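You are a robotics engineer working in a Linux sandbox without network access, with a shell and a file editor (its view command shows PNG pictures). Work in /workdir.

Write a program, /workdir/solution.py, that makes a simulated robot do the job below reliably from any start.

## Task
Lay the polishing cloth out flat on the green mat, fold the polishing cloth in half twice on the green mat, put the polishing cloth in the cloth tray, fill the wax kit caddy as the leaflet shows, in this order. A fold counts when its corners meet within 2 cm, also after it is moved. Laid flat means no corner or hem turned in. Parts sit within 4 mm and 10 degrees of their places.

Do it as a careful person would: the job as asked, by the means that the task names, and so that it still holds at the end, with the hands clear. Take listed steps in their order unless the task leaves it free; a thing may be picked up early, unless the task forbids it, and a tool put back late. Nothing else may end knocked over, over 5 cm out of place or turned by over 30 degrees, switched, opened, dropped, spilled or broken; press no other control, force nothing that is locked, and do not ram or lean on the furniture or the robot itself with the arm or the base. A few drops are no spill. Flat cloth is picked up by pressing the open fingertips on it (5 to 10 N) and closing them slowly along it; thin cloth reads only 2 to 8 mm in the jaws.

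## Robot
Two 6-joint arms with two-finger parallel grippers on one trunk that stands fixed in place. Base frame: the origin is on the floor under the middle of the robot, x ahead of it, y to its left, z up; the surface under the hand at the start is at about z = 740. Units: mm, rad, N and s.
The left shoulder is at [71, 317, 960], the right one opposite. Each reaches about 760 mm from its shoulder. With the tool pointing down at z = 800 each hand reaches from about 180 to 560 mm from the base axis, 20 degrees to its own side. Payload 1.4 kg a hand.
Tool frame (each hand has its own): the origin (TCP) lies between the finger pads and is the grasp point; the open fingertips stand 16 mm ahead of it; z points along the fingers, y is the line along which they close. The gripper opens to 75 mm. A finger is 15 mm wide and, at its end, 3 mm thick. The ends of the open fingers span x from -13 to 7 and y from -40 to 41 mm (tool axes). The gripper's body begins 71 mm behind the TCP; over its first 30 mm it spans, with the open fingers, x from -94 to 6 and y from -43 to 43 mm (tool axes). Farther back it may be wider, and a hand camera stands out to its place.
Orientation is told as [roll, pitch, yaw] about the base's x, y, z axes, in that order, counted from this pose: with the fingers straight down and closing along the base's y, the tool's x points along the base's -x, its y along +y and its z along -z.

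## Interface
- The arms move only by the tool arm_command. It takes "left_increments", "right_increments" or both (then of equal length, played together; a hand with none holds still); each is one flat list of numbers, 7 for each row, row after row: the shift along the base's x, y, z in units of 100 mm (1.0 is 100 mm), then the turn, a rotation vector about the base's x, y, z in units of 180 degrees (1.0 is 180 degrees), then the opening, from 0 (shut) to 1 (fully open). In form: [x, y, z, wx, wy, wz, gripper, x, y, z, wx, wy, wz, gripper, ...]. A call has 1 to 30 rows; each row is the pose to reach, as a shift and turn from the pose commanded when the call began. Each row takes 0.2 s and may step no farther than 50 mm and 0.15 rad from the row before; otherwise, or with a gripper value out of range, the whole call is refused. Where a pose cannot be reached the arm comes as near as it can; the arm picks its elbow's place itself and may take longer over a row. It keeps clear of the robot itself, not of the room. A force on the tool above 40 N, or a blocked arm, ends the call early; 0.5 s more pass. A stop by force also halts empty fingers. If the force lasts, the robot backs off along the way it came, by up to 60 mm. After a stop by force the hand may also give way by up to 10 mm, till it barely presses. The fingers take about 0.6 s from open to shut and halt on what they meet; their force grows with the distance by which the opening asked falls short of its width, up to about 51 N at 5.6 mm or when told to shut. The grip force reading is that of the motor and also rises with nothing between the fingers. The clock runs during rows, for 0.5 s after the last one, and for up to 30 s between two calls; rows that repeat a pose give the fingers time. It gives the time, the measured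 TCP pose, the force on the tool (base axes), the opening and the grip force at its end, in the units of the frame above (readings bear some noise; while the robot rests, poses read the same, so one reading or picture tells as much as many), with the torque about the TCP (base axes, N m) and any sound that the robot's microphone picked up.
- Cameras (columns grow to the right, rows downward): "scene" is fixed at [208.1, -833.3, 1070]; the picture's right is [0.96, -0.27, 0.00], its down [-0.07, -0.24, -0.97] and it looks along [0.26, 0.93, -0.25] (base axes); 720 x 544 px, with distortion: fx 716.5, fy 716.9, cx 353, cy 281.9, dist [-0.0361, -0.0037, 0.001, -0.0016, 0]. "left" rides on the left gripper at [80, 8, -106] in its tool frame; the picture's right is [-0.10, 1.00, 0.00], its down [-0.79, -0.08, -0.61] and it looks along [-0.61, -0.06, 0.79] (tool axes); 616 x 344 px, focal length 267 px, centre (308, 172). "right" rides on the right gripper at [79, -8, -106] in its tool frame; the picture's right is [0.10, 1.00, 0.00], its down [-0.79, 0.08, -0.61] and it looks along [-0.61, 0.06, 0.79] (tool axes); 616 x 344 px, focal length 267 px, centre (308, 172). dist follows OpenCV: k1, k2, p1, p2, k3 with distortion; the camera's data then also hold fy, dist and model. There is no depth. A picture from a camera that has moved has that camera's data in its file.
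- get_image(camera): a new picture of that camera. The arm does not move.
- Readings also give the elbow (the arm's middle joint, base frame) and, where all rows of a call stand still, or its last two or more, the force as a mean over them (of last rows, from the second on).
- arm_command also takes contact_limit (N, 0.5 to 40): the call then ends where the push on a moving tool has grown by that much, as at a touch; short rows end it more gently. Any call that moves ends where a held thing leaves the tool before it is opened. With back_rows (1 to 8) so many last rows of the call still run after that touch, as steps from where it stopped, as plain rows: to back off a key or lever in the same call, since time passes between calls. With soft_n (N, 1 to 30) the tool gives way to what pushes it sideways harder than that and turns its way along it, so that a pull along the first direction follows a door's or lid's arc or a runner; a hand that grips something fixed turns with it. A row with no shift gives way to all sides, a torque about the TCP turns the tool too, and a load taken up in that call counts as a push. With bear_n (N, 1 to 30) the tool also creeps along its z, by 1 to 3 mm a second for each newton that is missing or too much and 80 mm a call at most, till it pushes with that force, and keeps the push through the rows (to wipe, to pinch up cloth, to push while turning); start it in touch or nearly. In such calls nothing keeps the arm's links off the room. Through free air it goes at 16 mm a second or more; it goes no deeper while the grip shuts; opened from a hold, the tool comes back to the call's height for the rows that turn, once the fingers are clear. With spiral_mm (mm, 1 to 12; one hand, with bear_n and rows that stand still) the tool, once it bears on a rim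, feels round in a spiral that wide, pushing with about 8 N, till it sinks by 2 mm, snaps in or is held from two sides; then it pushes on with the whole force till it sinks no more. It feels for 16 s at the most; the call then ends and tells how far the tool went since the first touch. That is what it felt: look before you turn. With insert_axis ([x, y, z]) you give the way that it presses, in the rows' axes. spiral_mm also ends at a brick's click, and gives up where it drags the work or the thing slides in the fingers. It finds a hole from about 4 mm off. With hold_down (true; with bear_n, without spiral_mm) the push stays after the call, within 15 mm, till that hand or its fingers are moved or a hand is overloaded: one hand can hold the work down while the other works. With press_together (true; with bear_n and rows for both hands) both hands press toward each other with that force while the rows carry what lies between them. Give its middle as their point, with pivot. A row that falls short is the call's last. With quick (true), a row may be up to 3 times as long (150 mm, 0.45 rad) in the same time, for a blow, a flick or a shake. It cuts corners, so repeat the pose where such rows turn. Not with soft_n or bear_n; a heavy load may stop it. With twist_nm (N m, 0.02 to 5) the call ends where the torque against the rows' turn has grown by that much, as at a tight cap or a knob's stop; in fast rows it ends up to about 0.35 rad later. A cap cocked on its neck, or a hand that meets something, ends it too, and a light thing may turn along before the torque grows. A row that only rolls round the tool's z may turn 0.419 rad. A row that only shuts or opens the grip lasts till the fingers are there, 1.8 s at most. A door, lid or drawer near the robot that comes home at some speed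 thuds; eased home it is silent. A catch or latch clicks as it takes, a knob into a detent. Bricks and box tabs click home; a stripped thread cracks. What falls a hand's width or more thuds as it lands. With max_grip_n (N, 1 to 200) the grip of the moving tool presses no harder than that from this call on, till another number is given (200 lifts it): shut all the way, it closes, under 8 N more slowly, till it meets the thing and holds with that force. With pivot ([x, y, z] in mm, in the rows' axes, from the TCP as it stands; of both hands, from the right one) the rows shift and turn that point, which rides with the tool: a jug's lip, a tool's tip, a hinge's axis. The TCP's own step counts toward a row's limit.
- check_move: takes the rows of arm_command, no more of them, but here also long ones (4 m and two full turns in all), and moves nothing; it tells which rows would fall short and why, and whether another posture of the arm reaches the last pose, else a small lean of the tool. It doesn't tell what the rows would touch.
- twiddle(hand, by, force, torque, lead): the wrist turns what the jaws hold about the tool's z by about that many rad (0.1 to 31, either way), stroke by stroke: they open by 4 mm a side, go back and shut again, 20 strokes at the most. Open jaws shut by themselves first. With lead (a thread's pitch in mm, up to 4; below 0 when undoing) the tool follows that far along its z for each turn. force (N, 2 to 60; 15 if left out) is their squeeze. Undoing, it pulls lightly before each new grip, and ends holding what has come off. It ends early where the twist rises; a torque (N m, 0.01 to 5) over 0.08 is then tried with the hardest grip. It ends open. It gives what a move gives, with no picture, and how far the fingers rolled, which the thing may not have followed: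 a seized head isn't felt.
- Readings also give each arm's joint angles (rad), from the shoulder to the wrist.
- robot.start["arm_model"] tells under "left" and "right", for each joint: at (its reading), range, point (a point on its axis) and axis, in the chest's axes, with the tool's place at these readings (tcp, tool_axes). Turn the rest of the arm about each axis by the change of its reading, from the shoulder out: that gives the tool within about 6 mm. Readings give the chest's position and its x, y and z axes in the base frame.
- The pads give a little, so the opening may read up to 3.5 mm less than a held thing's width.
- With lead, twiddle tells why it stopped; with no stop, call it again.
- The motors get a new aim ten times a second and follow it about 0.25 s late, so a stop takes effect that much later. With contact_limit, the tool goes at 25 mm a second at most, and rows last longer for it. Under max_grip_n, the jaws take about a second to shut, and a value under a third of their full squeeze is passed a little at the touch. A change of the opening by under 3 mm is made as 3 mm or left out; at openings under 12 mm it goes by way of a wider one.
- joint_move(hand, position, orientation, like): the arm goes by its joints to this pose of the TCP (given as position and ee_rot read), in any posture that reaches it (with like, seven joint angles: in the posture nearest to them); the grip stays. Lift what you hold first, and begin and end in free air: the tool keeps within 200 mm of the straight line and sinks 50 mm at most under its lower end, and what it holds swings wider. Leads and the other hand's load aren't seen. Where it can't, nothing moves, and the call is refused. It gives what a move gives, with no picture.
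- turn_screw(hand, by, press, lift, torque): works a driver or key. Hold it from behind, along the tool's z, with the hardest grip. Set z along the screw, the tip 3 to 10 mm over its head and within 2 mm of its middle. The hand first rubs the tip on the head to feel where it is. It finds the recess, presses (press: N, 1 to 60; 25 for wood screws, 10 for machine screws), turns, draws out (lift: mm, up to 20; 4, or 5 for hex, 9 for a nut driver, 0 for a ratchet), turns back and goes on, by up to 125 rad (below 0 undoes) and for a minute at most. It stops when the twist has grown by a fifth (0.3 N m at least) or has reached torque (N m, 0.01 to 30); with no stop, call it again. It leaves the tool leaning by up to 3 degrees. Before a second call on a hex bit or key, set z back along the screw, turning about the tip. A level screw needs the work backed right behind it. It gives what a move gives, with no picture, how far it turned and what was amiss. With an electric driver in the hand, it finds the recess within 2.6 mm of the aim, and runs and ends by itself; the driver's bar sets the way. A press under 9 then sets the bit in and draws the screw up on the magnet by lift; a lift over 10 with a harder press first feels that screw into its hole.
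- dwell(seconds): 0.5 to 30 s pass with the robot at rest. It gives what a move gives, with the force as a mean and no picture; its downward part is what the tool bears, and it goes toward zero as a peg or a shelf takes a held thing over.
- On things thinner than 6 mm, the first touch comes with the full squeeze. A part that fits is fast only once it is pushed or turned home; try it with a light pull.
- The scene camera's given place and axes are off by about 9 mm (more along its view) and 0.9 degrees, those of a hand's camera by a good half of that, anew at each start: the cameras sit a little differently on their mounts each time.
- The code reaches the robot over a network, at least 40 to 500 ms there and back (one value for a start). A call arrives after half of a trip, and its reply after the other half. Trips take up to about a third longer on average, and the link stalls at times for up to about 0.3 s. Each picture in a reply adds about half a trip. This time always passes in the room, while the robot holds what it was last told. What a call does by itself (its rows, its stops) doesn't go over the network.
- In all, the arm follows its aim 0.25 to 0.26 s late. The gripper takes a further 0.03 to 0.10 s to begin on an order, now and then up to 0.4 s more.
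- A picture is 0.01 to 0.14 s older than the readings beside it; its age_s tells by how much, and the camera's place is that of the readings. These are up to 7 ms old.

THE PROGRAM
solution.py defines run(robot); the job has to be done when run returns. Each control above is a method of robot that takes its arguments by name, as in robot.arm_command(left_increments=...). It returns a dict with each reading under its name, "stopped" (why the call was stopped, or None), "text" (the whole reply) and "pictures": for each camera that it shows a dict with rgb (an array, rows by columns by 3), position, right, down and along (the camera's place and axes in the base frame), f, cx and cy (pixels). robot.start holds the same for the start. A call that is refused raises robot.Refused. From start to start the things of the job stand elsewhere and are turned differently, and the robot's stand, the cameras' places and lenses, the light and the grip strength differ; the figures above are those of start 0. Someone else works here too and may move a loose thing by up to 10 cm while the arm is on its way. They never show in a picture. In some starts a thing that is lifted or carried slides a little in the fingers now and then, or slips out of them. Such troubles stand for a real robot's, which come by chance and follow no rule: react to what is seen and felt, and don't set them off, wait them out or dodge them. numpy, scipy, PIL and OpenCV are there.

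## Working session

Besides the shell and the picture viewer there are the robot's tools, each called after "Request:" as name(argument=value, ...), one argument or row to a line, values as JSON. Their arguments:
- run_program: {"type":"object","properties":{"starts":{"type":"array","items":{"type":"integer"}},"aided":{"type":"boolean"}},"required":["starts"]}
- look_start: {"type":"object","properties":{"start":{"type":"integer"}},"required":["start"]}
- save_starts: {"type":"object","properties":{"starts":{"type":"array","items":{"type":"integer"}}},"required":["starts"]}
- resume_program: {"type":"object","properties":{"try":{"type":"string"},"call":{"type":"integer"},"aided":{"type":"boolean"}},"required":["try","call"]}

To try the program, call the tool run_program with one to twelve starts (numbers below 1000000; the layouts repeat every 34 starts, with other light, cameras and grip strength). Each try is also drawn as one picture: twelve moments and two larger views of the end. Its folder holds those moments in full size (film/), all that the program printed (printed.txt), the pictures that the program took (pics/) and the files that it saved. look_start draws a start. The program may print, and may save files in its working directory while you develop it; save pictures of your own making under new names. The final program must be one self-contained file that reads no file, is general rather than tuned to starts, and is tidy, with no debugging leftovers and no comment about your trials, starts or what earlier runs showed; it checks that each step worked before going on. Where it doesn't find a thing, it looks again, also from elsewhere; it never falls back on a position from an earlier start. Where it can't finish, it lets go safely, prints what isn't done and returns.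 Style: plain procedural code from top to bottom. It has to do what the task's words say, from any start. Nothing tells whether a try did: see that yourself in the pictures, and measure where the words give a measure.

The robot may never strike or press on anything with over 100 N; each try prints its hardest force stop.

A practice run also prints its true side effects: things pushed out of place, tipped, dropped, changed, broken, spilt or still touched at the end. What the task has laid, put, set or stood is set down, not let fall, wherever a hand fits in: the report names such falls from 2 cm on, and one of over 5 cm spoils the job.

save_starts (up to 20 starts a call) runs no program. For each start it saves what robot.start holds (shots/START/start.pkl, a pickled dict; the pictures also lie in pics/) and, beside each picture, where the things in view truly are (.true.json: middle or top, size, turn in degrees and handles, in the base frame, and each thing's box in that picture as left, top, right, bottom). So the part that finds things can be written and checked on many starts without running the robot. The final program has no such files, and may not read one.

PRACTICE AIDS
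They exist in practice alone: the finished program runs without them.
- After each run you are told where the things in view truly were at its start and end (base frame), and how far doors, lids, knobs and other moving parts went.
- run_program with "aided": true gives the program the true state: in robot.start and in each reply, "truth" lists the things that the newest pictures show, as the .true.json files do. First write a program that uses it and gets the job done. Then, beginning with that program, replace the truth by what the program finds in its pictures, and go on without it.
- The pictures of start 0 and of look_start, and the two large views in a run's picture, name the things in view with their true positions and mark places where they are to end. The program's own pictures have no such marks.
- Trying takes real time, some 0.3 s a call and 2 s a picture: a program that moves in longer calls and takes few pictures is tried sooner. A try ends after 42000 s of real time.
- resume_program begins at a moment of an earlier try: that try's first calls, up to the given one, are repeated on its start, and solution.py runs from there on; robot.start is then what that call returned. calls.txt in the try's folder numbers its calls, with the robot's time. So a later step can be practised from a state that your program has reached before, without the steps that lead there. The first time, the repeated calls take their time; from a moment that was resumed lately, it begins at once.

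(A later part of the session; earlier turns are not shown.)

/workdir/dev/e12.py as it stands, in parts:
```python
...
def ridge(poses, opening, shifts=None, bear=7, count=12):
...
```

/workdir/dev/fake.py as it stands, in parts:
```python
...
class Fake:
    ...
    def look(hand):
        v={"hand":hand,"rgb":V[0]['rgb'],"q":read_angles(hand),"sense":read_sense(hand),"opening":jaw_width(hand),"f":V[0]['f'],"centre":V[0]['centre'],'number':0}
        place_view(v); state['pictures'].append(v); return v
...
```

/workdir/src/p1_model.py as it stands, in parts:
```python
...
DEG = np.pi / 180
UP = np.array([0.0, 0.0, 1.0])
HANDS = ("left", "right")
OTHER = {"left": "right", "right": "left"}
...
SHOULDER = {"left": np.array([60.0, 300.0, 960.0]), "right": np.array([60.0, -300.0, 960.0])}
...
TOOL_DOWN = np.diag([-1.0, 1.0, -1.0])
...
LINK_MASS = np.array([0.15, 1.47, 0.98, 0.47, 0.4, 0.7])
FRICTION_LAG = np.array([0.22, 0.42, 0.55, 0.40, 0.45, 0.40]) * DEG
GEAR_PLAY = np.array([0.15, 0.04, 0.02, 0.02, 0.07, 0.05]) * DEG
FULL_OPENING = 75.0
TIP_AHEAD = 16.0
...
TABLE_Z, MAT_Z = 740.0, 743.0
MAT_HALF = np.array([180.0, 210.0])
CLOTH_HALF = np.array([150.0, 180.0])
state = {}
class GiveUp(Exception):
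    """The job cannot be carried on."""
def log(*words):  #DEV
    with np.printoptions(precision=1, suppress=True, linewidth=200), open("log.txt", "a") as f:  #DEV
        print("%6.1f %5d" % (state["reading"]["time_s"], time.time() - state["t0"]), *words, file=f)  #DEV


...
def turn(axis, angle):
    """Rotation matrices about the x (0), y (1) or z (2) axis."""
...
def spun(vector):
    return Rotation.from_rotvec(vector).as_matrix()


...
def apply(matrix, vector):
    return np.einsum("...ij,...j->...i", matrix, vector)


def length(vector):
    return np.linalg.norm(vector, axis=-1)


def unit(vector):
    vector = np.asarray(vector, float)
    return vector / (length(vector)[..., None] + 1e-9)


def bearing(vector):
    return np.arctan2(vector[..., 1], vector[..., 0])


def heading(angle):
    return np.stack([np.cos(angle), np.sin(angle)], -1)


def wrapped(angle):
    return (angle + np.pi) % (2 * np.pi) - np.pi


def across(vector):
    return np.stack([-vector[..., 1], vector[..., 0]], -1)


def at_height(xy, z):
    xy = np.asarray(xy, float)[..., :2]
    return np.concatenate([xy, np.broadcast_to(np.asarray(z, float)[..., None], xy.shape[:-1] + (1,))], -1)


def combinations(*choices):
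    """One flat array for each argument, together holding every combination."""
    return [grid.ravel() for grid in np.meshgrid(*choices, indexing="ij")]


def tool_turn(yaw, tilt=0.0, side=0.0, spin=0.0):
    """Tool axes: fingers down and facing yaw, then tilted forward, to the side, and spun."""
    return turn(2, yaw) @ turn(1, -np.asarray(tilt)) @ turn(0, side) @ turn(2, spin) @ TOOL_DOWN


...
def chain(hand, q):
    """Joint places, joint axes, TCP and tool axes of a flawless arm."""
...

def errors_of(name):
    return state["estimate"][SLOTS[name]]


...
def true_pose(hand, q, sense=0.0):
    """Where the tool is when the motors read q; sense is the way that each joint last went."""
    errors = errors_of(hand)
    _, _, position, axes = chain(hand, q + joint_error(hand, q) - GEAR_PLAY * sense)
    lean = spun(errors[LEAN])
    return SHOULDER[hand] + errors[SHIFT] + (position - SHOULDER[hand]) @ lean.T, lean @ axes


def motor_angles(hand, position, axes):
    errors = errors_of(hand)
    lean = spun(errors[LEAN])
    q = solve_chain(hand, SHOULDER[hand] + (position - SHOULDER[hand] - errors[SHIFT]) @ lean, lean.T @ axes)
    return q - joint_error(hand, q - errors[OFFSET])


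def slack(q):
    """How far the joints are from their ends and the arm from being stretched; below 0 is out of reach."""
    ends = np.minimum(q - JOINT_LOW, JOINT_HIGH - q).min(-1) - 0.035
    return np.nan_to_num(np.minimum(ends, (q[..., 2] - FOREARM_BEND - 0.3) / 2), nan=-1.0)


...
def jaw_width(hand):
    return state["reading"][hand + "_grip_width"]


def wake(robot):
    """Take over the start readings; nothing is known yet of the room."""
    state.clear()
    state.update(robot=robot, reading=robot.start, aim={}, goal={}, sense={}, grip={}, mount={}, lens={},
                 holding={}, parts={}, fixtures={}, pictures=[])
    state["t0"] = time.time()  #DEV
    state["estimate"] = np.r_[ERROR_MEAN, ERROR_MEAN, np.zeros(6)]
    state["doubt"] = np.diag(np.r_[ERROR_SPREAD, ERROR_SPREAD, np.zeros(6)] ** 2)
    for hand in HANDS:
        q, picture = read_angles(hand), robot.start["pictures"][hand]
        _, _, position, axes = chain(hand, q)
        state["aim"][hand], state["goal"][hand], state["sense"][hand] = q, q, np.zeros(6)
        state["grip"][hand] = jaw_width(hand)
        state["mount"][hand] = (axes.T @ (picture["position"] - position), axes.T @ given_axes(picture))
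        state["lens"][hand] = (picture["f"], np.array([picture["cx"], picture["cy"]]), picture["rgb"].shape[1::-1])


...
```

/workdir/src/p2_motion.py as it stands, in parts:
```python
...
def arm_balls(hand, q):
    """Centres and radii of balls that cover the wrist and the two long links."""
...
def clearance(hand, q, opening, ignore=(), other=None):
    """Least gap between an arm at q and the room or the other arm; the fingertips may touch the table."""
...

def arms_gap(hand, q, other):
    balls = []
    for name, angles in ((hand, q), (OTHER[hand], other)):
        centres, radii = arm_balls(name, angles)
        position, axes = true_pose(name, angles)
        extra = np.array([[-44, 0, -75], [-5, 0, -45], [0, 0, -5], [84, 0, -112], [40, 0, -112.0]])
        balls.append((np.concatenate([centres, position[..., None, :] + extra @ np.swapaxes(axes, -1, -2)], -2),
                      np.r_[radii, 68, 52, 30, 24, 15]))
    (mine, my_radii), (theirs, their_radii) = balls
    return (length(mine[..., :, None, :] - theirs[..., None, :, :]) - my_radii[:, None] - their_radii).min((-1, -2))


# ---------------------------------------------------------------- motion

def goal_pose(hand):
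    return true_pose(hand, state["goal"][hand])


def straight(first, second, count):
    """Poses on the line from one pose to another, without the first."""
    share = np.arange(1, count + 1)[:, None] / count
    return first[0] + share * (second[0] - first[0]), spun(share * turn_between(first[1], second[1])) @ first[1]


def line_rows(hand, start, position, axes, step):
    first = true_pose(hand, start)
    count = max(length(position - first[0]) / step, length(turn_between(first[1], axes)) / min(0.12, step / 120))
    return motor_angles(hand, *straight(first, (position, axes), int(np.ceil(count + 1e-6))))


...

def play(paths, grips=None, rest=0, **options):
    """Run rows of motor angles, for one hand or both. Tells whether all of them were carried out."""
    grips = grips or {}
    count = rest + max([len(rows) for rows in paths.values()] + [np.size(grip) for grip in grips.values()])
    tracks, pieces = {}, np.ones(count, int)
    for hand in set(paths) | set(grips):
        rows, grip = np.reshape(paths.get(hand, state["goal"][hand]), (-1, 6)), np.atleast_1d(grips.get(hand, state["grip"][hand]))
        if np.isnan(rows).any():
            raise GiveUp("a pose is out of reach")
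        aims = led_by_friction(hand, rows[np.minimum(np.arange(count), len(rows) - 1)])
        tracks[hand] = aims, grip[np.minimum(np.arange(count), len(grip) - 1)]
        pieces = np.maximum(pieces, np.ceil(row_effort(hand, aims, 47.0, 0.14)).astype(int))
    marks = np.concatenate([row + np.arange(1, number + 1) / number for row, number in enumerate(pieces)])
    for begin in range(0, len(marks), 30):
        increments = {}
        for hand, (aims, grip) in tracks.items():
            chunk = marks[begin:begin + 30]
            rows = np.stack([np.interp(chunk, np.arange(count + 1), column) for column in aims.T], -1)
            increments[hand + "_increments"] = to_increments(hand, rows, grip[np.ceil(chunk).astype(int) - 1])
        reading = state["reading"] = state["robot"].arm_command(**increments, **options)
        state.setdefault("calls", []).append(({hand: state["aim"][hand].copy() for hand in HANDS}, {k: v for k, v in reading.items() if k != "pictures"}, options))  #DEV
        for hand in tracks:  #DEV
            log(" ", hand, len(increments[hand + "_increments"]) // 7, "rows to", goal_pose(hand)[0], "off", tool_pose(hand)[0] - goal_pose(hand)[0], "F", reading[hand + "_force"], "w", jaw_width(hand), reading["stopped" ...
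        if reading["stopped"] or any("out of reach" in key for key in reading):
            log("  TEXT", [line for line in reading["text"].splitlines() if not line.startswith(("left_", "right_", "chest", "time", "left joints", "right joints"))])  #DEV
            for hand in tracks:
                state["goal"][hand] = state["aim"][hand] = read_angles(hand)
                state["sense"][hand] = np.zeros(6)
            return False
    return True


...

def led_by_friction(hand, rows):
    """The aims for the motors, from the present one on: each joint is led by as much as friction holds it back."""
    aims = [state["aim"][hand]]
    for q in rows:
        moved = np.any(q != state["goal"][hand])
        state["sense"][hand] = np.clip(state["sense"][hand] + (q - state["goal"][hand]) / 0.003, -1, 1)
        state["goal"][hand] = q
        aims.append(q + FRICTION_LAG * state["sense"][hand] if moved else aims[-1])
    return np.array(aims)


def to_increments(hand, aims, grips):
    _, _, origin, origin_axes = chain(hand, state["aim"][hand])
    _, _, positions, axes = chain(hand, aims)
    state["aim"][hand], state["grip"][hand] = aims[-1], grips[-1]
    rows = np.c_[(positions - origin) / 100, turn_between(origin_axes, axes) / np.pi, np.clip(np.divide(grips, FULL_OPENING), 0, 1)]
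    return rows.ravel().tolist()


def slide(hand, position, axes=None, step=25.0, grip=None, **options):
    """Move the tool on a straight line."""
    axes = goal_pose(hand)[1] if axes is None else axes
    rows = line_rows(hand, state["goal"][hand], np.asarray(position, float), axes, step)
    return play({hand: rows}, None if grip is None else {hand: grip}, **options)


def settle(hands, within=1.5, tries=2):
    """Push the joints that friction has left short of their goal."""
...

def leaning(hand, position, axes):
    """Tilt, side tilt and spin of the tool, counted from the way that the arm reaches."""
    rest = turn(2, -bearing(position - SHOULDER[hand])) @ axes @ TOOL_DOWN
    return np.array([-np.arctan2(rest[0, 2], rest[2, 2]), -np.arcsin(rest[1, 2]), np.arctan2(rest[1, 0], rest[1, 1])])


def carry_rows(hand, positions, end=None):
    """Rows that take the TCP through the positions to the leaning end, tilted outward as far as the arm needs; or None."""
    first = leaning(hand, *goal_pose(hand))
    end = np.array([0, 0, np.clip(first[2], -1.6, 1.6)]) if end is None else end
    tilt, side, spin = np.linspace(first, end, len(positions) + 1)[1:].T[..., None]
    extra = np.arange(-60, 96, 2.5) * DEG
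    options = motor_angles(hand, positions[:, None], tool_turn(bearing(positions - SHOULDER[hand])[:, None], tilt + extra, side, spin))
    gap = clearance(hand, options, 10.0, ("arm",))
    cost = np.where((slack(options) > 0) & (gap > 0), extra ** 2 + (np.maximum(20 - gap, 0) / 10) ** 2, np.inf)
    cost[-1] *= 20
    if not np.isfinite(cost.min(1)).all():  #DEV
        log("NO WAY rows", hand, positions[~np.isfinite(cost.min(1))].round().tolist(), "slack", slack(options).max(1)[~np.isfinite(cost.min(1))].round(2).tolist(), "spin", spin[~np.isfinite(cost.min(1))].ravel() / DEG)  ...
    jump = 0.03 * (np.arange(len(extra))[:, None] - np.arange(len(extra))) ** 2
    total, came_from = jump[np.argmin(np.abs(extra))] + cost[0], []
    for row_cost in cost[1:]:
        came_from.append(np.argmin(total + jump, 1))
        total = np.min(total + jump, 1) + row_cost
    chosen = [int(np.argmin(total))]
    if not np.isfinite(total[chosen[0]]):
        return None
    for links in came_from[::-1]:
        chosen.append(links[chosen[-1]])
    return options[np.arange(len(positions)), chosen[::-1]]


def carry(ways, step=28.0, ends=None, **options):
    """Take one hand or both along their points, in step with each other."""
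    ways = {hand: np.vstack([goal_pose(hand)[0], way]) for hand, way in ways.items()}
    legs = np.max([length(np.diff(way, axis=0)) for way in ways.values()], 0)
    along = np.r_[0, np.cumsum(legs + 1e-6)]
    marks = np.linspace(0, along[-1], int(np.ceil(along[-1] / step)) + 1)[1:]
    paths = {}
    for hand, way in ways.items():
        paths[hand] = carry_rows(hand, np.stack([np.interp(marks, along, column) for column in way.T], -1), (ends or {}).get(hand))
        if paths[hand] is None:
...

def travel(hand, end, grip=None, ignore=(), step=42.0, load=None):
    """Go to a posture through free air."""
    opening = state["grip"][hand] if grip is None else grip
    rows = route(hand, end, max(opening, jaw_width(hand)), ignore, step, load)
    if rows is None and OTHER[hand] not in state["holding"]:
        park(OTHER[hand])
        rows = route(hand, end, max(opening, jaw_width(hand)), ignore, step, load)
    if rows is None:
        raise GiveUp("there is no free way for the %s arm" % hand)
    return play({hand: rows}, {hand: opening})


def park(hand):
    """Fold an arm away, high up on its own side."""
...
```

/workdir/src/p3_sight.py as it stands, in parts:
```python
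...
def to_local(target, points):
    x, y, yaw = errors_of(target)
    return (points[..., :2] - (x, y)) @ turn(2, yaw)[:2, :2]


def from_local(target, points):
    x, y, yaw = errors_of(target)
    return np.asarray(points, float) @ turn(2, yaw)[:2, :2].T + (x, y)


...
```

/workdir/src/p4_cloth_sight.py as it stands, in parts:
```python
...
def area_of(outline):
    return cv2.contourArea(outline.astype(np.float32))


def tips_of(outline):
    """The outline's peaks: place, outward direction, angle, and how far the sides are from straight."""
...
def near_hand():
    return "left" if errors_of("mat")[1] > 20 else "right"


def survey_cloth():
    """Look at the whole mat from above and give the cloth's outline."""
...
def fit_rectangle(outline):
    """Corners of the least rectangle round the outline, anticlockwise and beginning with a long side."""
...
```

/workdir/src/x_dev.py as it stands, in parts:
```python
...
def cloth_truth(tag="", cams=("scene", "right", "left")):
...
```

View /workdir/view/m.png

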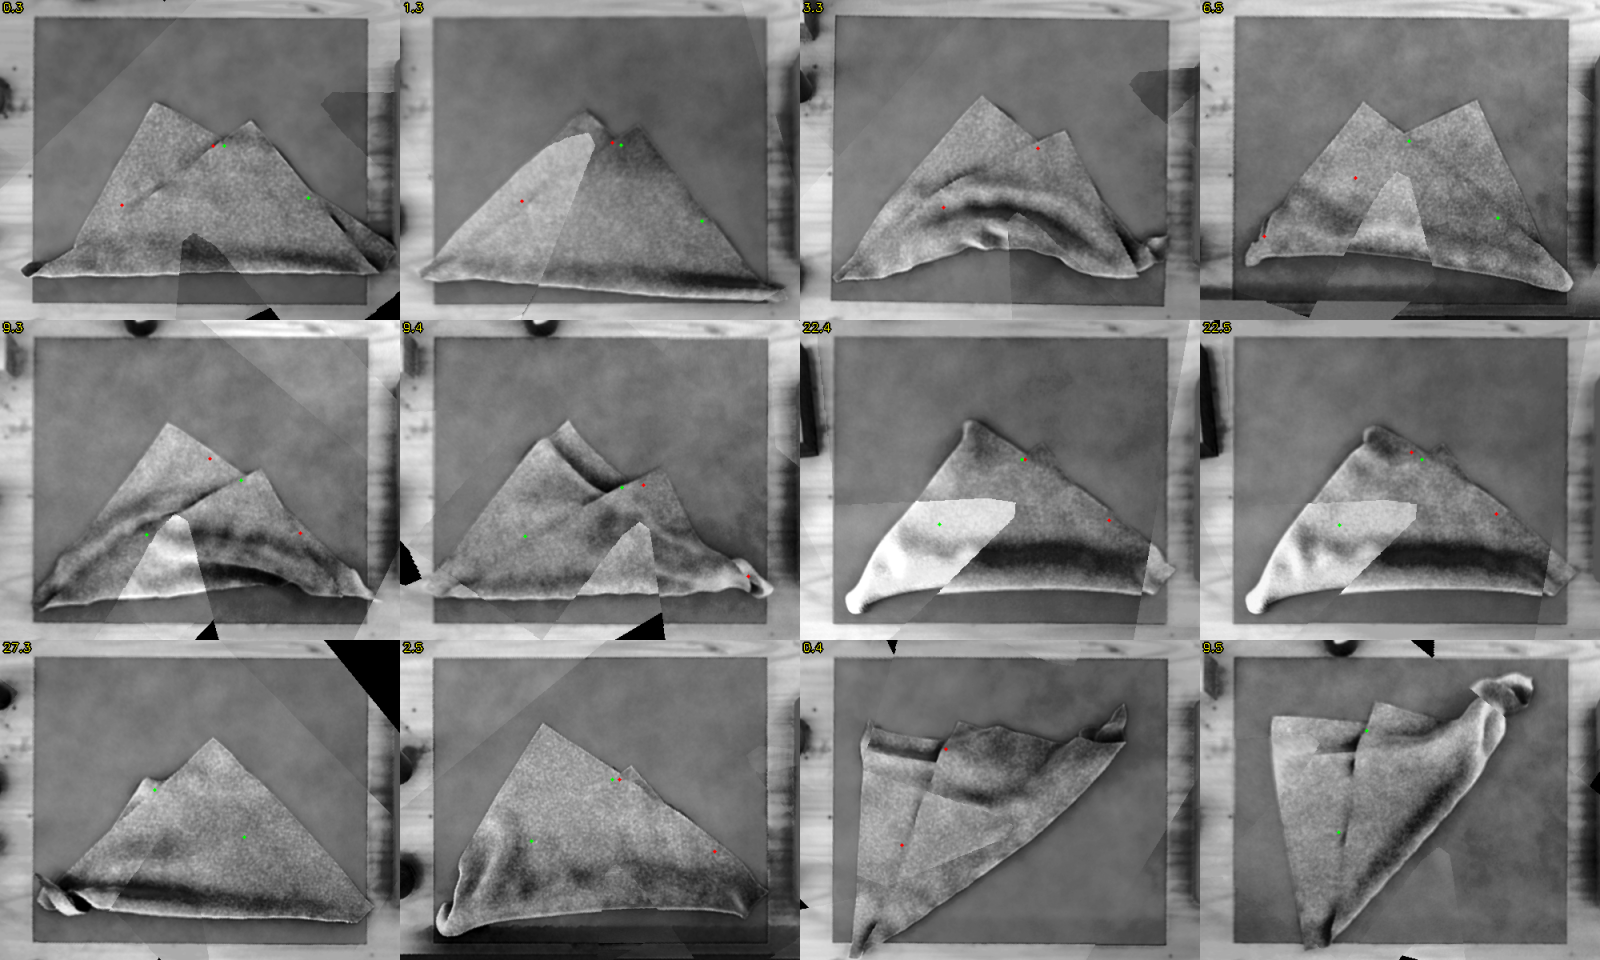

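```bash
cd /workdir; cp -r src dev/src_before_017; python3 - <<'E'
import re
p='src/p1_model.py'; s=open(p).read()
s=s.replace('''FRICTION_LAG =''','''STIFFNESS = np.array([80.0, 80, 80, 10, 10, 10])
FRICTION_LAG =''',1)
s=s.replace('''def errors_of(name):''','''def yielding(hand, q):
    """How far the motors' aims lie beyond q for each newton with which the fingertips press down."""
    places, axes, position, tool = chain(hand, q)
    tips = position + TIP_AHEAD * tool[..., 2]
    return -1e-3 * np.cross(axes, tips[..., None, :] - places)[..., 2] / STIFFNESS


def errors_of(name):''',1)
s=s.replace("aim={}, goal={}, sense={}, grip={},","aim={}, goal={}, sense={}, push={}, grip={},")
s=s.replace('''state["aim"][hand], state["goal"][hand], state["sense"][hand] = q, q, np.zeros(6)
''','''state["aim"][hand], state["goal"][hand], state["sense"][hand], state["push"][hand] = q, q, np.zeros(6), 0.0
''')
open(p,'w').write(s)

p='src/p2_motion.py'; s=open(p).read()
a=s.index("def arms_gap"); b=s.index("# ---------------------------------------------------------------- motion")
s=s[:a]+'''def arms_gap(hand, q, other):
    """Least gap between this arm at q and the other one at its angles."""
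    pairs = np.array([[0, 12, -2, 16], [-15, 18, -30, 22], [-48, 20, -56, 24], [-10, 20, -58, 22], [-72, 22, -85, 27], [-22, 22, -85, 27]], float)
    hand_balls = np.vstack([pairs, pairs * (1, -1, 1, 1), [[45, 0, -112, 13], [86, 0, -112, 26]]])
    balls = []
    for name, angles in ((hand, q), (OTHER[hand], other)):
        centres, radii = arm_balls(name, angles)
        position, axes = true_pose(name, angles)
        balls.append((np.concatenate([centres, position[..., None, :] + hand_balls[:, :3] @ np.swapaxes(axes, -1, -2)], -2),
                      np.r_[radii, hand_balls[:, 3]]))
    (mine, my_radii), (theirs, their_radii) = balls
    squares = np.sum(mine ** 2, -1)[..., :, None] + np.sum(theirs ** 2, -1)[..., None, :] - 2 * mine @ np.swapaxes(theirs, -1, -2)
    return (np.sqrt(np.abs(squares)) - my_radii[:, None] - their_radii).min((-1, -2))


'''+s[b:]
s=s.replace('''def play(paths, grips=None, rest=0, **options):
    """Run rows of motor angles, for one hand or both. Tells whether all of them were carried out."""''','''def play(paths, grips=None, rest=0, push=0.0, **options):
    """Run rows of motor angles, for one hand or both, pressing down with push. Tells whether all were carried out."""''')
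s=s.replace('''        aims = led_by_friction(hand, rows[np.minimum(np.arange(count), len(rows) - 1)])
        tracks[hand] = aims, grip[np.minimum(np.arange(count), len(grip) - 1)]
''','''        aims = motor_aims(hand, prolonged(rows, count), prolonged(np.atleast_1d(push), count))
        tracks[hand] = aims, prolonged(grip, count)
''')
s=s.replace('''                state["sense"][hand] = np.zeros(6)
            return False
    return True
''','''                state["sense"][hand], state["push"][hand] = np.zeros(6), 0.0
            return False
    return True


def prolonged(rows, count):
    return rows[np.minimum(np.arange(count), len(rows) - 1)]
''')
a=s.index("def led_by_friction"); b=s.index("def to_increments")
s=s[:a]+'''def motor_aims(hand, rows, pushes):
    """The aims for the motors, from the present one on: each joint is led by as much as friction and the push hold it back."""
    aims = [state["aim"][hand]]
    for q, push in zip(rows, pushes):
        changed = np.any(q != state["goal"][hand]) or push != state["push"][hand]
        state["sense"][hand] = np.clip(state["sense"][hand] + (q - state["goal"][hand]) / 0.003, -1, 1)
        state["goal"][hand], state["push"][hand] = q, push
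        aims.append(q + FRICTION_LAG * state["sense"][hand] + push * yielding(hand, q) if changed else aims[-1])
    return np.array(aims)


'''+s[b:]
a=s.index("def leaning"); b=s.index("def travel")
s=s[:a]+'''def leaning(hand, position, axes):
    """Tilt, side tilt and spin of the tool, counted from the way that the arm reaches; the spin within the wrist's range."""
    rest = turn(2, -bearing(position - SHOULDER[hand])) @ axes @ TOOL_DOWN
    return np.stack([-np.arctan2(rest[..., 0, 2], rest[..., 2, 2]), -np.arcsin(rest[..., 1, 2]),
                     np.clip(np.arctan2(rest[..., 1, 0], rest[..., 1, 1]), -1.85, 1.85)], -1)


def tilted_postures(hand, positions, leanings, ignore=()):
    """For each position the postures with that leaning and any further tilt, and what each of them costs."""
    tilt, side, spin = leanings.T[..., None]
    options = motor_angles(hand, positions[:, None], tool_turn(bearing(positions - SHOULDER[hand])[:, None], tilt + EXTRA_TILTS, side, spin))
    usable = (slack(options) > 0) & (np.abs(tilt + EXTRA_TILTS) < 40 * DEG + (positions[:, 2:] - MAT_Z - 20) / 200)
    gap = np.zeros(usable.shape)
    gap[usable] = clearance(hand, options[usable], 10.0, ("arm", *ignore))
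    return options, np.where(gap > 0, EXTRA_TILTS ** 2 + (np.maximum(20 - gap, 0) / 10) ** 2, np.inf)


def carry_rows(hand, positions, axes, ignore=()):
    """Rows that take the TCP through the positions and end with these axes, tilted outward as far as the arm needs.

    A position that cannot be held is drawn toward the middle of the arm's range.
    """
    leanings = np.linspace(leaning(hand, *goal_pose(hand)), leaning(hand, positions[-1], axes), len(positions) + 1)[1:]
    options, cost = tilted_postures(hand, positions, leanings, ignore)
    for _ in range(20):
        beyond = ~np.isfinite(cost.min(1))
        if not beyond.any():
            break
        log("BEYOND", hand, positions[beyond].round().tolist())  #DEV
        easy = SHOULDER[hand] + at_height(380 * unit((positions - SHOULDER[hand])[:, :2]), -60)
        positions = positions + 8 * beyond[:, None] * unit(easy - positions)
        options[beyond], cost[beyond] = tilted_postures(hand, positions[beyond], leanings[beyond], ignore)
    else:
        raise GiveUp("the %s hand cannot carry the cloth that way" % hand)
    cost[-1] *= 20
    jump = 16 * (EXTRA_TILTS[:, None] - EXTRA_TILTS) ** 2
    total, came_from = 16 * EXTRA_TILTS ** 2 + cost[0], []
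    for row_cost in cost[1:]:
        came_from.append(np.argmin(total + jump, 1))
        total = np.min(total + jump, 1) + row_cost
    chosen = [int(np.argmin(total))]
    for links in came_from[::-1]:
        chosen.append(links[chosen[-1]])
    return options[np.arange(len(positions)), chosen[::-1]]


def carry(ways, step, axes=None, ignore=()):
    """Take one hand or both along their points, in step with each other, and on again if a slip ends the call."""
    ways = {hand: np.vstack([goal_pose(hand)[0], way]) for hand, way in ways.items()}
    legs = np.max([length(np.diff(way, axis=0)) for way in ways.values()], 0)
    along = np.r_[0, np.cumsum(legs + 1e-6)]
    marks = np.linspace(0, along[-1], int(np.ceil(along[-1] / step)) + 1)[1:]
    paths = {hand: carry_rows(hand, np.stack([np.interp(marks, along, column) for column in way.T], -1),
                              axes[hand] if axes else goal_pose(hand)[1], ignore) for hand, way in ways.items()}
    for _ in range(3):
        if play(paths):
            return True
        if "left the tool" not in str(state["reading"]["stopped"]):
            break
        reached = np.argmin(sum(length(rows - state["goal"][hand]) for hand, rows in paths.items()))
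        paths = {hand: rows[reached:] for hand, rows in paths.items()}
    return False


def within_reach(points, axes, way, ignore=()):
    """The least shift along a way after which each hand can hold its point."""
    shifts = np.array(sorted(np.arange(-240, 241, 10.0), key=abs))
    usable = np.ones(len(shifts), bool)
    for hand, point in points.items():
        for margin in (0, 8):
            positions = point + (shifts + margin * np.sign(way @ (point - SHOULDER[hand])[:2]))[:, None] * at_height(way, 0)
            usable[usable] = np.isfinite(tilted_postures(hand, positions[usable], leaning(hand, positions[usable], axes[hand]), ignore)[1].min(1))
            if not usable.any():
                return 0.0
    return shifts[np.argmax(usable)]


'''+s[b:]
open(p,'w').write(s)
s=open('src/p1_model.py').read()
s=s.replace("FULL_OPENING = 75.0","EXTRA_TILTS = np.arange(-60, 96, 2.5) * DEG\nFULL_OPENING = 75.0",1)
open('src/p1_model.py','w').write(s)
E
cat > src/p5_cloth.py <<'E'
# ---------------------------------------------------------------- pinching and laying the cloth

def pinch_options(hand, point, closing, leeway, bite=0.0, later=None):
    """Ways to pinch the cloth at a point, the jaws closing about along a bearing; the best first.

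    With no bite both fingers gather a ridge. With a bite the point is on a hem and the bearing leads off the
    cloth: one finger pins the cloth that far inside, and the other sweeps the hem up against it.
    later tells where the hand is to go with the cloth and by how much it is to turn it.
    """
    change, flip, tilt = combinations(np.arange(-leeway, leeway + 1, 7.5) * DEG, [0, np.pi], np.arange(-40, 43, 4) * DEG)
    way, yaw = heading(closing + change), closing + change + flip - np.pi / 2
    opening = bite + 14 if bite else RIDGE_OPENING
    axes = tool_turn(yaw, tilt, -1.5 * DEG * np.cos(flip) * bool(bite))
    touch = apply(axes, np.c_[5.5 * np.clip(tilt * 20, -1, 1), 0 * tilt, 0 * tilt + TIP_AHEAD])
    ends = at_height(point - bite * way, MAT_Z + 2.5) - touch
    starts = ends + at_height(way, 0) * opening / 2 * bool(bite)
    q = np.array([motor_angles(hand, place + rise * UP, axes) for place, rise in ((starts, 0), (ends, 0), (starts, 45), (ends, 30))])
    q = np.concatenate([q, q[:2] + PINCH_PUSH * yielding(hand, q[:2])])
    cost = 0.7 * np.abs(tilt) + np.abs(change) + 0.15 * np.abs(q[0, :, 5])
    if later is not None:
        cost += 1.5 * np.maximum(np.abs(wrapped(yaw + later[1] - bearing(later[0] - SHOULDER[hand][:2]))) - 1.75, 0)
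    usable = np.nonzero((slack(q[:4]).min(0) > 0.01) & (slack(q[4:]).min(0) > -0.02))[0]
    gap = clearance(hand, q[:3, usable], opening + 8, ("arm",)).min(0) if len(usable) else np.zeros(0)
    cost[usable] += np.maximum(25 - gap, 0) / 25
    return [{"cost": cost[k], "start": starts[k], "end": ends[k], "axes": axes[k], "opening": opening, "yaw": yaw[k], "q": q[:2, k],
             "gathered": point + np.outer([0, 0] if bite else [-opening / 2, opening / 2], way[k]), "swept": bool(bite)}
            for k in sorted(usable[gap > 8], key=lambda k: cost[k])]


def best_pair(options, count=40):
    """The best pinches for both hands that leave a gap between the arms, and their cost; or None."""
    left, right = (sorted(options[hand], key=lambda plan: plan["cost"])[:count] for hand in HANDS)
    if not left or not right:
        return None
    gap = arms_gap("left", np.array([plan["q"] for plan in left])[:, None], np.array([plan["q"] for plan in right])).min(-1)
    cost = np.add.outer([plan["cost"] for plan in left], [plan["cost"] for plan in right]) + np.maximum(35 - gap, 0) / 25
    i, j = np.unravel_index(np.argmin(np.where(gap > 10, cost, np.inf)), cost.shape)
    return {"cost": cost[i, j], "plans": {"left": left[i], "right": right[j]}} if gap[i, j] > 10 else None


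def pinch(plans, lift=25.0):
    """Press the open fingertips down and close them along the cloth. Tells whether every hand holds cloth."""
    for hand in sorted(plans, key=lambda name: name != near_hand()):
        plan = state["holding"][hand] = plans[hand]
        travel(hand, motor_angles(hand, plan["start"] + 45 * UP, plan["axes"]), plan["opening"])
    play({hand: line_rows(hand, state["goal"][hand], plan["start"] + 14 * UP, plan["axes"], 16) for hand, plan in plans.items()})
    settle(plans, 2.0, 2)
    play({hand: motor_angles(hand, *straight(goal_pose(hand), (plan["start"], plan["axes"]), 2)) for hand, plan in plans.items()},
         rest=2, push=PINCH_PUSH * np.array([0, 0.2, 0.6, 1]))
    for hand in plans:  #DEV
        look(hand)["tag"] = "pinch"  #DEV
    for _ in range(3):
        count = int(max(jaw_width(hand) for hand in plans) / 4.2) + 1
        if play({hand: motor_angles(hand, *straight(goal_pose(hand), (plan["end"], plan["axes"]), count)) for hand, plan in plans.items()},
                {hand: np.linspace(jaw_width(hand), 0, count + 1)[1:] for hand in plans}, rest=2, push=PINCH_PUSH):
            break
    play({hand: motor_angles(hand, plan["end"] + np.outer([0, 0.4, 1], lift * UP), plan["axes"]) for hand, plan in plans.items()})
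    for hand in plans:  #DEV
        look(hand)["tag"] = "lifted"  #DEV
    log("PINCHED", [(hand, jaw_width(hand), "hem" if plan["swept"] else "ridge", int(plan["yaw"] / DEG), int(leaning(hand, plan["end"], plan["axes"])[0] / DEG)) for hand, plan in plans.items()])  #DEV
    return holds()


def holds():
    return all(jaw_width(hand) > 0.6 for hand in state["holding"])


def let_go(opening=40.0, ignore=()):
    """Open the hands that hold the cloth and draw them up."""
    hands = list(state["holding"])
    play({}, {hand: opening * np.array([0.3, 0.6, 1]) for hand in hands})
    for hand in hands:  #DEV
        look(hand)["tag"] = "opened"  #DEV
    carry({hand: [goal_pose(hand)[0] + 75 * UP] for hand in hands}, 20, ignore=ignore)
    state["holding"].clear()


def on_mat(x, y, height):
    """The place of a TCP whose fingertips are at this height over the mat."""
    return at_height(from_local("mat", (x, y)), MAT_Z + TIP_AHEAD + height)


def mat_way(angle):
    return heading(errors_of("mat")[2] + angle)


def laying_stops(ends, axes, way, hang, drag):
    """The hands' points for laying a hanging cloth down along a way, and how far reach has shifted each.

    The lower hem touches down while gliding, so that it trails and does not roll under.
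    """
    stops, shifts = [], []
    for back, height in ((hang + drag, hang + 35), (hang + drag, hang + 10), (hang + drag / 2, hang - 13),
                         (hang / 2 + drag / 2, hang / 2 + 10), (drag / 2 + 10, 30), (9, 26), (0, 5)):
        points = {hand: at_height(end - back * way, MAT_Z + TIP_AHEAD + height) for hand, end in ends.items()}
        shifts.append(within_reach(points, axes, way))
        stops.append({hand: point + shifts[-1] * at_height(way, 0) for hand, point in points.items()})
    return stops, np.abs(shifts)


def lift_and_lay(stops, axes, opening=40.0):
    """Lift the pinched cloth till it hangs free, lay it down through the stops and let go."""
    held = holds()
    if held:
        top = stops[0]
        rise = {hand: at_height(0.7 * goal_pose(hand)[0] + 0.3 * top[hand], 0.3 * goal_pose(hand)[0][2] + 0.7 * top[hand][2]) for hand in top}
        carry({hand: [rise[hand], top[hand]] for hand in top}, 30, axes)
        cloth_truth("hanging")  #DEV
        held = carry({hand: [stop[hand] for stop in stops[1:]] for hand in top}, 22, axes) and holds()
        cloth_truth("held")  #DEV
        for hand in top:  #DEV
            look(hand)["tag"] = "held"  #DEV
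    let_go(opening)
    return held


# ---------------------------------------------------------------- spreading the cloth

def tip_options(hand, tip, later):
    """Ridges that lead into a tip of the cloth and spare the corner itself, which would stay creased."""
    point = tip["xy"] - (state["inset"] + 6 * state["misses"]) * tip["out"]
    return pinch_options(hand, point, bearing(tip["out"]) + np.pi / 2, 90, later=later)


def draw_out(tip):
    """Lift the cloth by one tip and drag it across the mat, so that a true corner trails behind."""
    middle = errors_of("mat")[:2]
    way = mat_way(np.pi / 2 + 14 * DEG)
    end = from_local("mat", (np.clip(340 - middle[0], -90, -30), 172))
    turning = bearing(way) - bearing(tip["out"])
    for hand in sorted(HANDS, key=lambda name: (name == "left") == (middle[1] < 25)):
        plans = tip_options(hand, tip, (end, turning))
        if plans:
            axes = {hand: tool_turn(plans[0]["yaw"] + turning)}
            stops, shifts = laying_stops({hand: end}, axes, way, 420, 70)
            log("draw out", hand, shifts)  #DEV
            park(OTHER[hand])
            pinch({hand: plans[0]})
            return lift_and_lay(stops, axes)
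    return False


def plan_pair(outline, first, second, width, diagonal=False):
    """Pinches for both hands near two corners that are width apart when the cloth is taut; or None."""
    pairs = []
    for tips in (dict(zip(HANDS, (first, second))), dict(zip(HANDS, (second, first)))):
        line = unit(tips["left"]["xy"] - tips["right"]["xy"])
        if line[1] < -0.5:
            continue
        turning = wrapped(bearing(mat_way(np.pi / 2)) - bearing(line))
        side = np.sign((first["xy"] - outline.mean(0)) @ across(line))
        options = {}
        for hand, sign in zip(HANDS, (1, -1)):
            tip, later = tips[hand], (from_local("mat", (0, sign * 140)), turning)
            options[hand] = [dict(plan, cost=plan["cost"] + (0 if diagonal else 1.5)) for plan in tip_options(hand, tip, later)]
            if not diagonal and flaw(tip) < 1.5:
                hem = outline[np.argmin(length(outline - (tip["xy"] - sign * state["hem inset"] * line)))]
                options[hand] += pinch_options(hand, hem, bearing(side * across(line)), 30, state["bite"] + 3 * state["misses"], later)
        pair = best_pair(options)
        if pair:
            lost = {hand: ((tips[hand]["xy"] - pair["plans"][hand]["gathered"]) @ line * sign).max() for hand, sign in zip(HANDS, (1, -1))}
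            pair.update(width=width, side=-side, cost=pair["cost"] + 0.4 * abs(turning),
                        y={"left": width / 2 + 2 - lost["left"], "right": lost["right"] - width / 2 - 2},
                        axes={hand: tool_turn(plan["yaw"] + turning) for hand, plan in pair["plans"].items()})
            pairs.append(pair)
    return min(pairs, key=lambda pair: pair["cost"], default=None)


def lay_by_pair(pair, depth, last):
    """Hang the cloth between both hands and lay it down along the mat's x; depth is how far it hangs down.

    Unless this may be the last pass, the trailing side is put where both hands reach it best.
    """
    middle, choices = errors_of("mat")[:2], []
    for sign in (1, -1):
        trailing = -sign * depth / 2 if last else np.clip(335 - middle[0], -165, -100) if sign > 0 else 140
        ends = {hand: from_local("mat", (trailing + sign * (depth - 22), y - np.clip(middle[1] / 10, -12, 12) * last - 6 * (not last))) for hand, y in pair["y"].items()}
        stops, shifts = laying_stops(ends, pair["axes"], sign * mat_way(0), depth - 22, 85)
        cost = max(shifts[1] - 30, 0) + 3 * max(shifts[-1] - 10, 0) + 15 * (sign != pair["side"]) if last else (sign > 0) != (middle[0] > 365)
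        choices.append((cost, sign, stops, shifts))
    _, state["laid toward"], stops, shifts = min(choices, key=lambda choice: choice[0])
    log("lay", "last" if last else "", "sign", state["laid toward"], "side", pair["side"], shifts, [choice[0] for choice in choices])  #DEV
    pinch(pair["plans"])
    return lift_and_lay(stops, pair["axes"])


def lies_flat(outline):
    corners = fit_rectangle(outline)
    sides = length(corners[1:3] - corners[:2])
    missing = length(outline - corners[:, None]).min(1)
    log("rectangle", to_local("mat", corners).round().tolist(), "sides", sides, "missing", missing, "area %.3f" % (area_of(outline) / (4 * CLOTH_HALF.prod())))  #DEV
    return (np.all(np.abs(sides - 2 * CLOTH_HALF[::-1]) < 11) and missing.max() < 13 and area_of(outline) > 0.95 * 4 * CLOTH_HALF.prod()
            and np.all(np.abs(to_local("mat", corners)) < MAT_HALF + 5) and abs((corners[1] - corners[0]) @ mat_way(0)) < 90)


def flaw(tip):
    """How unlike a true corner of the cloth a tip looks."""
    return max(0, tip["angle"] - 95 * DEG) / (12 * DEG) + max(0, 85 * DEG - tip["angle"]) / (30 * DEG) + min(tip["crooked"], 5) / 4


def hem_doubt(outline, first, second, width, strict):
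    """How unlike an uncovered hem of this length the outline between two tips looks."""
    line = second["xy"] - first["xy"]
    outward = across(unit(line)) * np.sign((first["xy"] - outline.mean(0)) @ across(line))
    along = (outline - first["xy"]) @ unit(line)
    bulge = ((outline - first["xy"]) @ outward)[(along > 50) & (along < length(line) - 50)].max(initial=0)
    return (flaw(first) + flaw(second) + max(0, bulge - 10) / 5 + max(0, length(line) - width - 8) / 6
            + max(0, width - length(line) - 6) / (9 if strict else 25))


def spread_cloth():
    """Work the cloth open until it lies flat on the mat. Gives its outline.

    Dragged by any point, the cloth trails a corner; dragged by that, the opposite one. Laid by these two it
    shows the other corners, so that it can be taken by the ends of one hem.
    """
    last, state["misses"] = None, 0
    for _ in range(state["rounds"]):
        outline = survey_cloth()
        cloth_truth("survey", ("left", "right", "scene"))  #DEV
        if lies_flat(outline):
            return outline
        tips = tips_of(outline)
        share = area_of(outline) / (4 * CLOTH_HALF.prod())
        log("tips", [(*to_local("mat", tip["xy"]).round().astype(int).tolist(), int(tip["angle"] / DEG), round(float(tip["crooked"]), 1)) for tip in tips])  #DEV
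        limit = 7.0 if share > 0.62 else 5.0 if last in ("diagonal", "hem") else 2.5
        hems = [(hem_doubt(outline, a, b, width, share > 0.8), a, b, width) for a, b in itertools.combinations(tips, 2) for width in 2 * CLOTH_HALF]
        options = []
        for doubt, a, b, width in sorted([hem for hem in hems if hem[0] < limit], key=lambda hem: hem[0])[:5]:
            pair = plan_pair(outline, a, b, width)
            if pair:
                just_held = last == "hem" and state["laid toward"] * to_local("mat", (a["xy"] + b["xy"]) / 2)[0] > 80
                options.append((doubt + 0.7 * pair["cost"] + 2.5 * (width < 2 * CLOTH_HALF[1]) + 0.7 * just_held, doubt, pair))
        ends = max(itertools.combinations(tips, 2), key=lambda ends: length(ends[0]["xy"] - ends[1]["xy"]), default=None)
        span = length(ends[0]["xy"] - ends[1]["xy"]) if ends else 0
        diagonal = not options and last in ("corner", "diagonal", "hem") and span > 410 and plan_pair(outline, *ends, min(span + 30, 2 * length(CLOTH_HALF)), True)
        if options:
            _, doubt, pair = min(options, key=lambda option: option[0])
            clean = pair["width"] == 2 * CLOTH_HALF[1] and doubt < 2.5 and all(plan["swept"] for plan in pair["plans"].values())
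            log("ACT hem", pair["width"], [to_local("mat", plan["gathered"].mean(0)) for plan in pair["plans"].values()], pair["y"], [(round(float(option[0]), 1), round(float(option[1]), 1)) for option in options])  #DEV
            step, done = "hem", lay_by_pair(pair, 2 * CLOTH_HALF.sum() - pair["width"], clean)
        elif diagonal:
            log("ACT diagonal", span, diagonal["y"])  #DEV
            step, done = "diagonal", lay_by_pair(diagonal, 232, False)
        else:
            if last in ("any", "corner"):
                held = max(tips, key=lambda tip: to_local("mat", tip["xy"])[1])
                tip = max(tips, key=lambda tip: length(tip["xy"] - held["xy"]) - 10 * flaw(tip))
            else:
                tip = max(tips, key=lambda tip: length(tip["xy"] - outline.mean(0)) - 40 * flaw(tip))
            step = "corner" if last in ("any", "corner") or (last and flaw(tip) < 0.5) else "any"
            log("ACT", step, to_local("mat", tip["xy"]))  #DEV
            done = draw_out(tip)
        last, state["misses"] = (step, 0) if done else (last, (state["misses"] + 1) % 3)
    raise GiveUp("the cloth would not lie flat")


E
cat > src/p6_fold.py <<'E'
# ---------------------------------------------------------------- folding and stowing the cloth

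def frame_of(outline):
    """The middle of a nearly oblong outline, and its axis that lies nearest to the mat's x."""
    corners = fit_rectangle(outline)
    sides = unit(np.roll(corners, -1, 0) - corners)
    return corners.mean(0), sides[np.argmax(sides @ mat_way(0))]


def border(outline, point, way):
    """Where a ray from a point inside leaves the outline."""
    beside = np.abs((outline - point) @ across(way)) < 10
    along = (outline - point) @ way
    return point + way * np.mean(along[beside & (along > 0)])


def fold_lengthwise(outline):
    """Pinch both ends of the long middle line, so that the halves hang side by side, and lay them toward the robot."""
    middle, ahead = frame_of(outline)
    turning, options, ends = wrapped(bearing(mat_way(0)) - bearing(ahead)), {}, {}
    crease = np.clip(335 - errors_of("mat")[0], -150, 10)
    for hand, sign in zip(HANDS, (1, -1)):
        inside = middle + sign * (CLOTH_HALF[1] - 28) * across(ahead)
        point = (border(outline, inside, ahead) + border(outline, inside, -ahead)) / 2
        ends[hand] = from_local("mat", (crease + 22, sign * (CLOTH_HALF[1] - 26) - np.clip(errors_of("mat")[1] / 8, -20, 20)))
        options[hand] = pinch_options(hand, point, bearing(ahead), 22.5, later=(ends[hand], turning))
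    pair = best_pair(options)
    if pair is None:
        return False
    axes = {hand: tool_turn(plan["yaw"] + turning) for hand, plan in pair["plans"].items()}
    stops, shifts = laying_stops(ends, axes, -mat_way(0), CLOTH_HALF[0] - 25, 115)
    log("ACT fold", shifts)  #DEV
    pinch(pair["plans"])
    return lift_and_lay(stops, axes, 30.0)


def plan_crosswise(outline):
    """The hand for the strip's open side with its pinch and its leaning away, and the other hand's pinch at the crease; or None."""
    middle, ahead = frame_of(outline)
    hem, crease = border(outline, middle, ahead), border(outline, middle, -ahead)
    best = None
    for hand in HANDS:
        inner = pinch_options(OTHER[hand], crease + 16 * ahead, bearing(ahead) + np.pi / 2, 90)[:250]
        for plan, lean in itertools.product(pinch_options(hand, hem, bearing(ahead), 22.5, state["fold bite"])[:24:2], np.array([0, 10, 20, 30]) * DEG):
            swing = spun(lean * at_height(across(ahead), 0))
            pose = plan["end"] + 8 * UP + TIP_AHEAD * (np.eye(3) - swing) @ plan["axes"][:, 2], swing @ plan["axes"]
            q = motor_angles(hand, *pose)
            if not inner or slack(q) < 0.01 or clearance(hand, q, 10.0, ("arm",)) < 8:
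                continue
            gap = arms_gap(OTHER[hand], np.array([other["q"][0] for other in inner]), q)
            cost = plan["cost"] + 0.7 * lean + np.array([0.6 * other["cost"] for other in inner]) + np.maximum(30 - gap, 0) / 20 + 100 * (gap < 4)
            if cost.min() < (100 if best is None else best[0]):
                best = cost.min(), hand, plan, pose, inner[np.argmin(cost)], lean / DEG, gap[np.argmin(cost)]
    return best


def fold_crosswise(outline):
    """Pinch both ends of the strip's short middle line, hang it, and lay it toward the tray."""
    found = plan_crosswise(outline)
    if found is None:
        return False
    _, hand, plan, pose, inner, lean, gap = found
    log("ACT fold2", hand, "lean", lean, "gap", gap, "cost", found[0])  #DEV
    park(OTHER[hand])
    if pinch({hand: plan}, 8.0):
        slide(hand, *pose, step=12)
        pinch({OTHER[hand]: inner}, 8.0)
    ahead = frame_of(outline)[1]
    swing = turn(2, wrapped(bearing(mat_way(0)) - bearing(ahead)))
    poses = {hand: pose, OTHER[hand]: (inner["end"], inner["axes"])}
    middle = (pose[0] + inner["end"]) / 2
    end = from_local("mat", (to_local("mat", middle)[0], np.clip(-60 - errors_of("mat")[1], -170, -5)))
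    axes = {name: swing @ turned for name, (_, turned) in poses.items()}
    stops, shifts = laying_stops({name: end + (swing @ (position - middle))[:2] for name, (position, _) in poses.items()},
                                 axes, -mat_way(np.pi / 2), CLOTH_HALF[1] - 10, 80)
    log("shifts", shifts)  #DEV
    return lift_and_lay(stops, axes, 24.0)


def stow(outline):
    """Take the folded cloth by its last crease and draw it over the rim into the tray, so that its layers stay taut."""
    middle, ahead = frame_of(outline)
    centre, tray_axes, _ = state["fixtures"]["tray"]
    way, hand = -tray_axes[:2, 1], "right"
    end = centre[:2] + 72 * way
    turning = wrapped(bearing(way) - bearing(-across(ahead)))
    plans = pinch_options(hand, border(outline, middle, -across(ahead)), bearing(-across(ahead)), 30, 32.0, (end, turning))
    if not plans:
        return False
    park(OTHER[hand])
    log("ACT stow")  #DEV
    held = pinch({hand: plans[0]})
    if held:
        height = MAT_Z + TIP_AHEAD
        points = [at_height(plans[0]["end"][:2] + 30 * way, height + 45), at_height(centre[:2] - 130 * way, height + 45),
                  at_height(end - 14 * way, height + 42), at_height(end, height + 8)]
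        held = carry({hand: points}, 16, {hand: tool_turn(plans[0]["yaw"] + turning)}, ("tray",)) and holds()
        cloth_truth("held")  #DEV
        look(hand)["tag"] = "held"  #DEV
    let_go(24.0, ("tray",))
    return held


E
sed -n 1,200p dev/e7.py; cat dev/t5.py | head -40
```

```text
def run(robot):
    wake(robot)
    try:
        calibrate()
        true_room()
        state["floor"] = 870
        k = [0, 1, 2, 3, 4, 5, 6, 7, 9, 12, 22, 27].index(layout())
        state.update(rounds=7, stretch=(4, 16)[k % 2], release=(6, 14, 24)[k % 3], bite=(30., 24.)[k // 2 % 2])
        log("layout", layout(), "PARAMS", state["stretch"], state["release"], state["bite"])
        try:
            outline = spread_cloth()
            log("FLAT")
        except GiveUp as e:
            log("GIVEUP", e)
            outline = survey_cloth()
            lies_flat(outline)
            cloth_truth("survey", ("left", "right", "scene"))
        corners = fit_rectangle(outline)
        if area_of(outline) > 0.85 * 4 * CLOTH_HALF.prod() and abs(unit(corners[1] - corners[0])[1]) > 0.8:
            variant = ("hem", "hang", "side", "hang", "across")[k % 5]
            log("ACT fold", variant)
            first_fold(outline, variant)
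            outline = survey_cloth()
            cloth_truth("survey", ("left", "right", "scene"))
            if area_of(outline) < 0.62 * 4 * CLOTH_HALF.prod():
                log("ACT fold2", ("hem", "hang")[k // 2 % 2])
                second_fold(outline, ("hem", "hang")[k // 2 % 2])
                outline = survey_cloth()
                cloth_truth("survey", ("left", "right", "scene"))
    except (GiveUp, TypeError) as e:
        log("GIVEUP", e)
    finally:
        dump()
from fake import *
def rect(x0,x1,y0,y1):
    c=np.array([[x0,y0],[x1,y0],[x1,y1],[x0,y1],[x0,y0]],float)
    return from_local('mat',np.vstack([np.linspace(a,b,int(length(b-a)/2),endpoint=False) for a,b in zip(c,c[1:])]))
for lay in [int(a) for a in sys.argv[1:]]:
    fake_world(lay); out=[]; state.update(stretch=0,release=12,misses=0)
    S.spot_corners=lambda g,w:np.array(g); S.cloth_truth=lambda *a:None; lines=[]; S.log=lambda *w: lines.append(w)
    def attempt(name,f):
        t=time.time(); t0=state['robot'].t
        survey_cloth()
        try: f(); out.append('%s %.0f %s'%(name,state['robot'].t-t0,[w[2] for w in lines if w[0]=='PINCHED'][-1]))
        except (GiveUp,TypeError,ValueError) as e: out.append('%s FAIL %s %s'%(name,e,[w for w in lines if w[0]=='NO WAY rows'][-1:])); state['holding'].clear()
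    sh=np.clip(410 - errors_of("mat")[0], -31, 31)
    for v in ('hem','hang','side','across'): attempt(v,lambda:first_fold(rect(-140+sh,140+sh,-176,164),v))
    attempt('2hem',lambda:second_fold(rect(sh,140+sh,-176,164),'hem'))
    attempt('2hang',lambda:second_fold(rect(-130,10,-176,164),'hang'))
    print(lay,errors_of('mat')[:2],*out,sep='\n   ')
```

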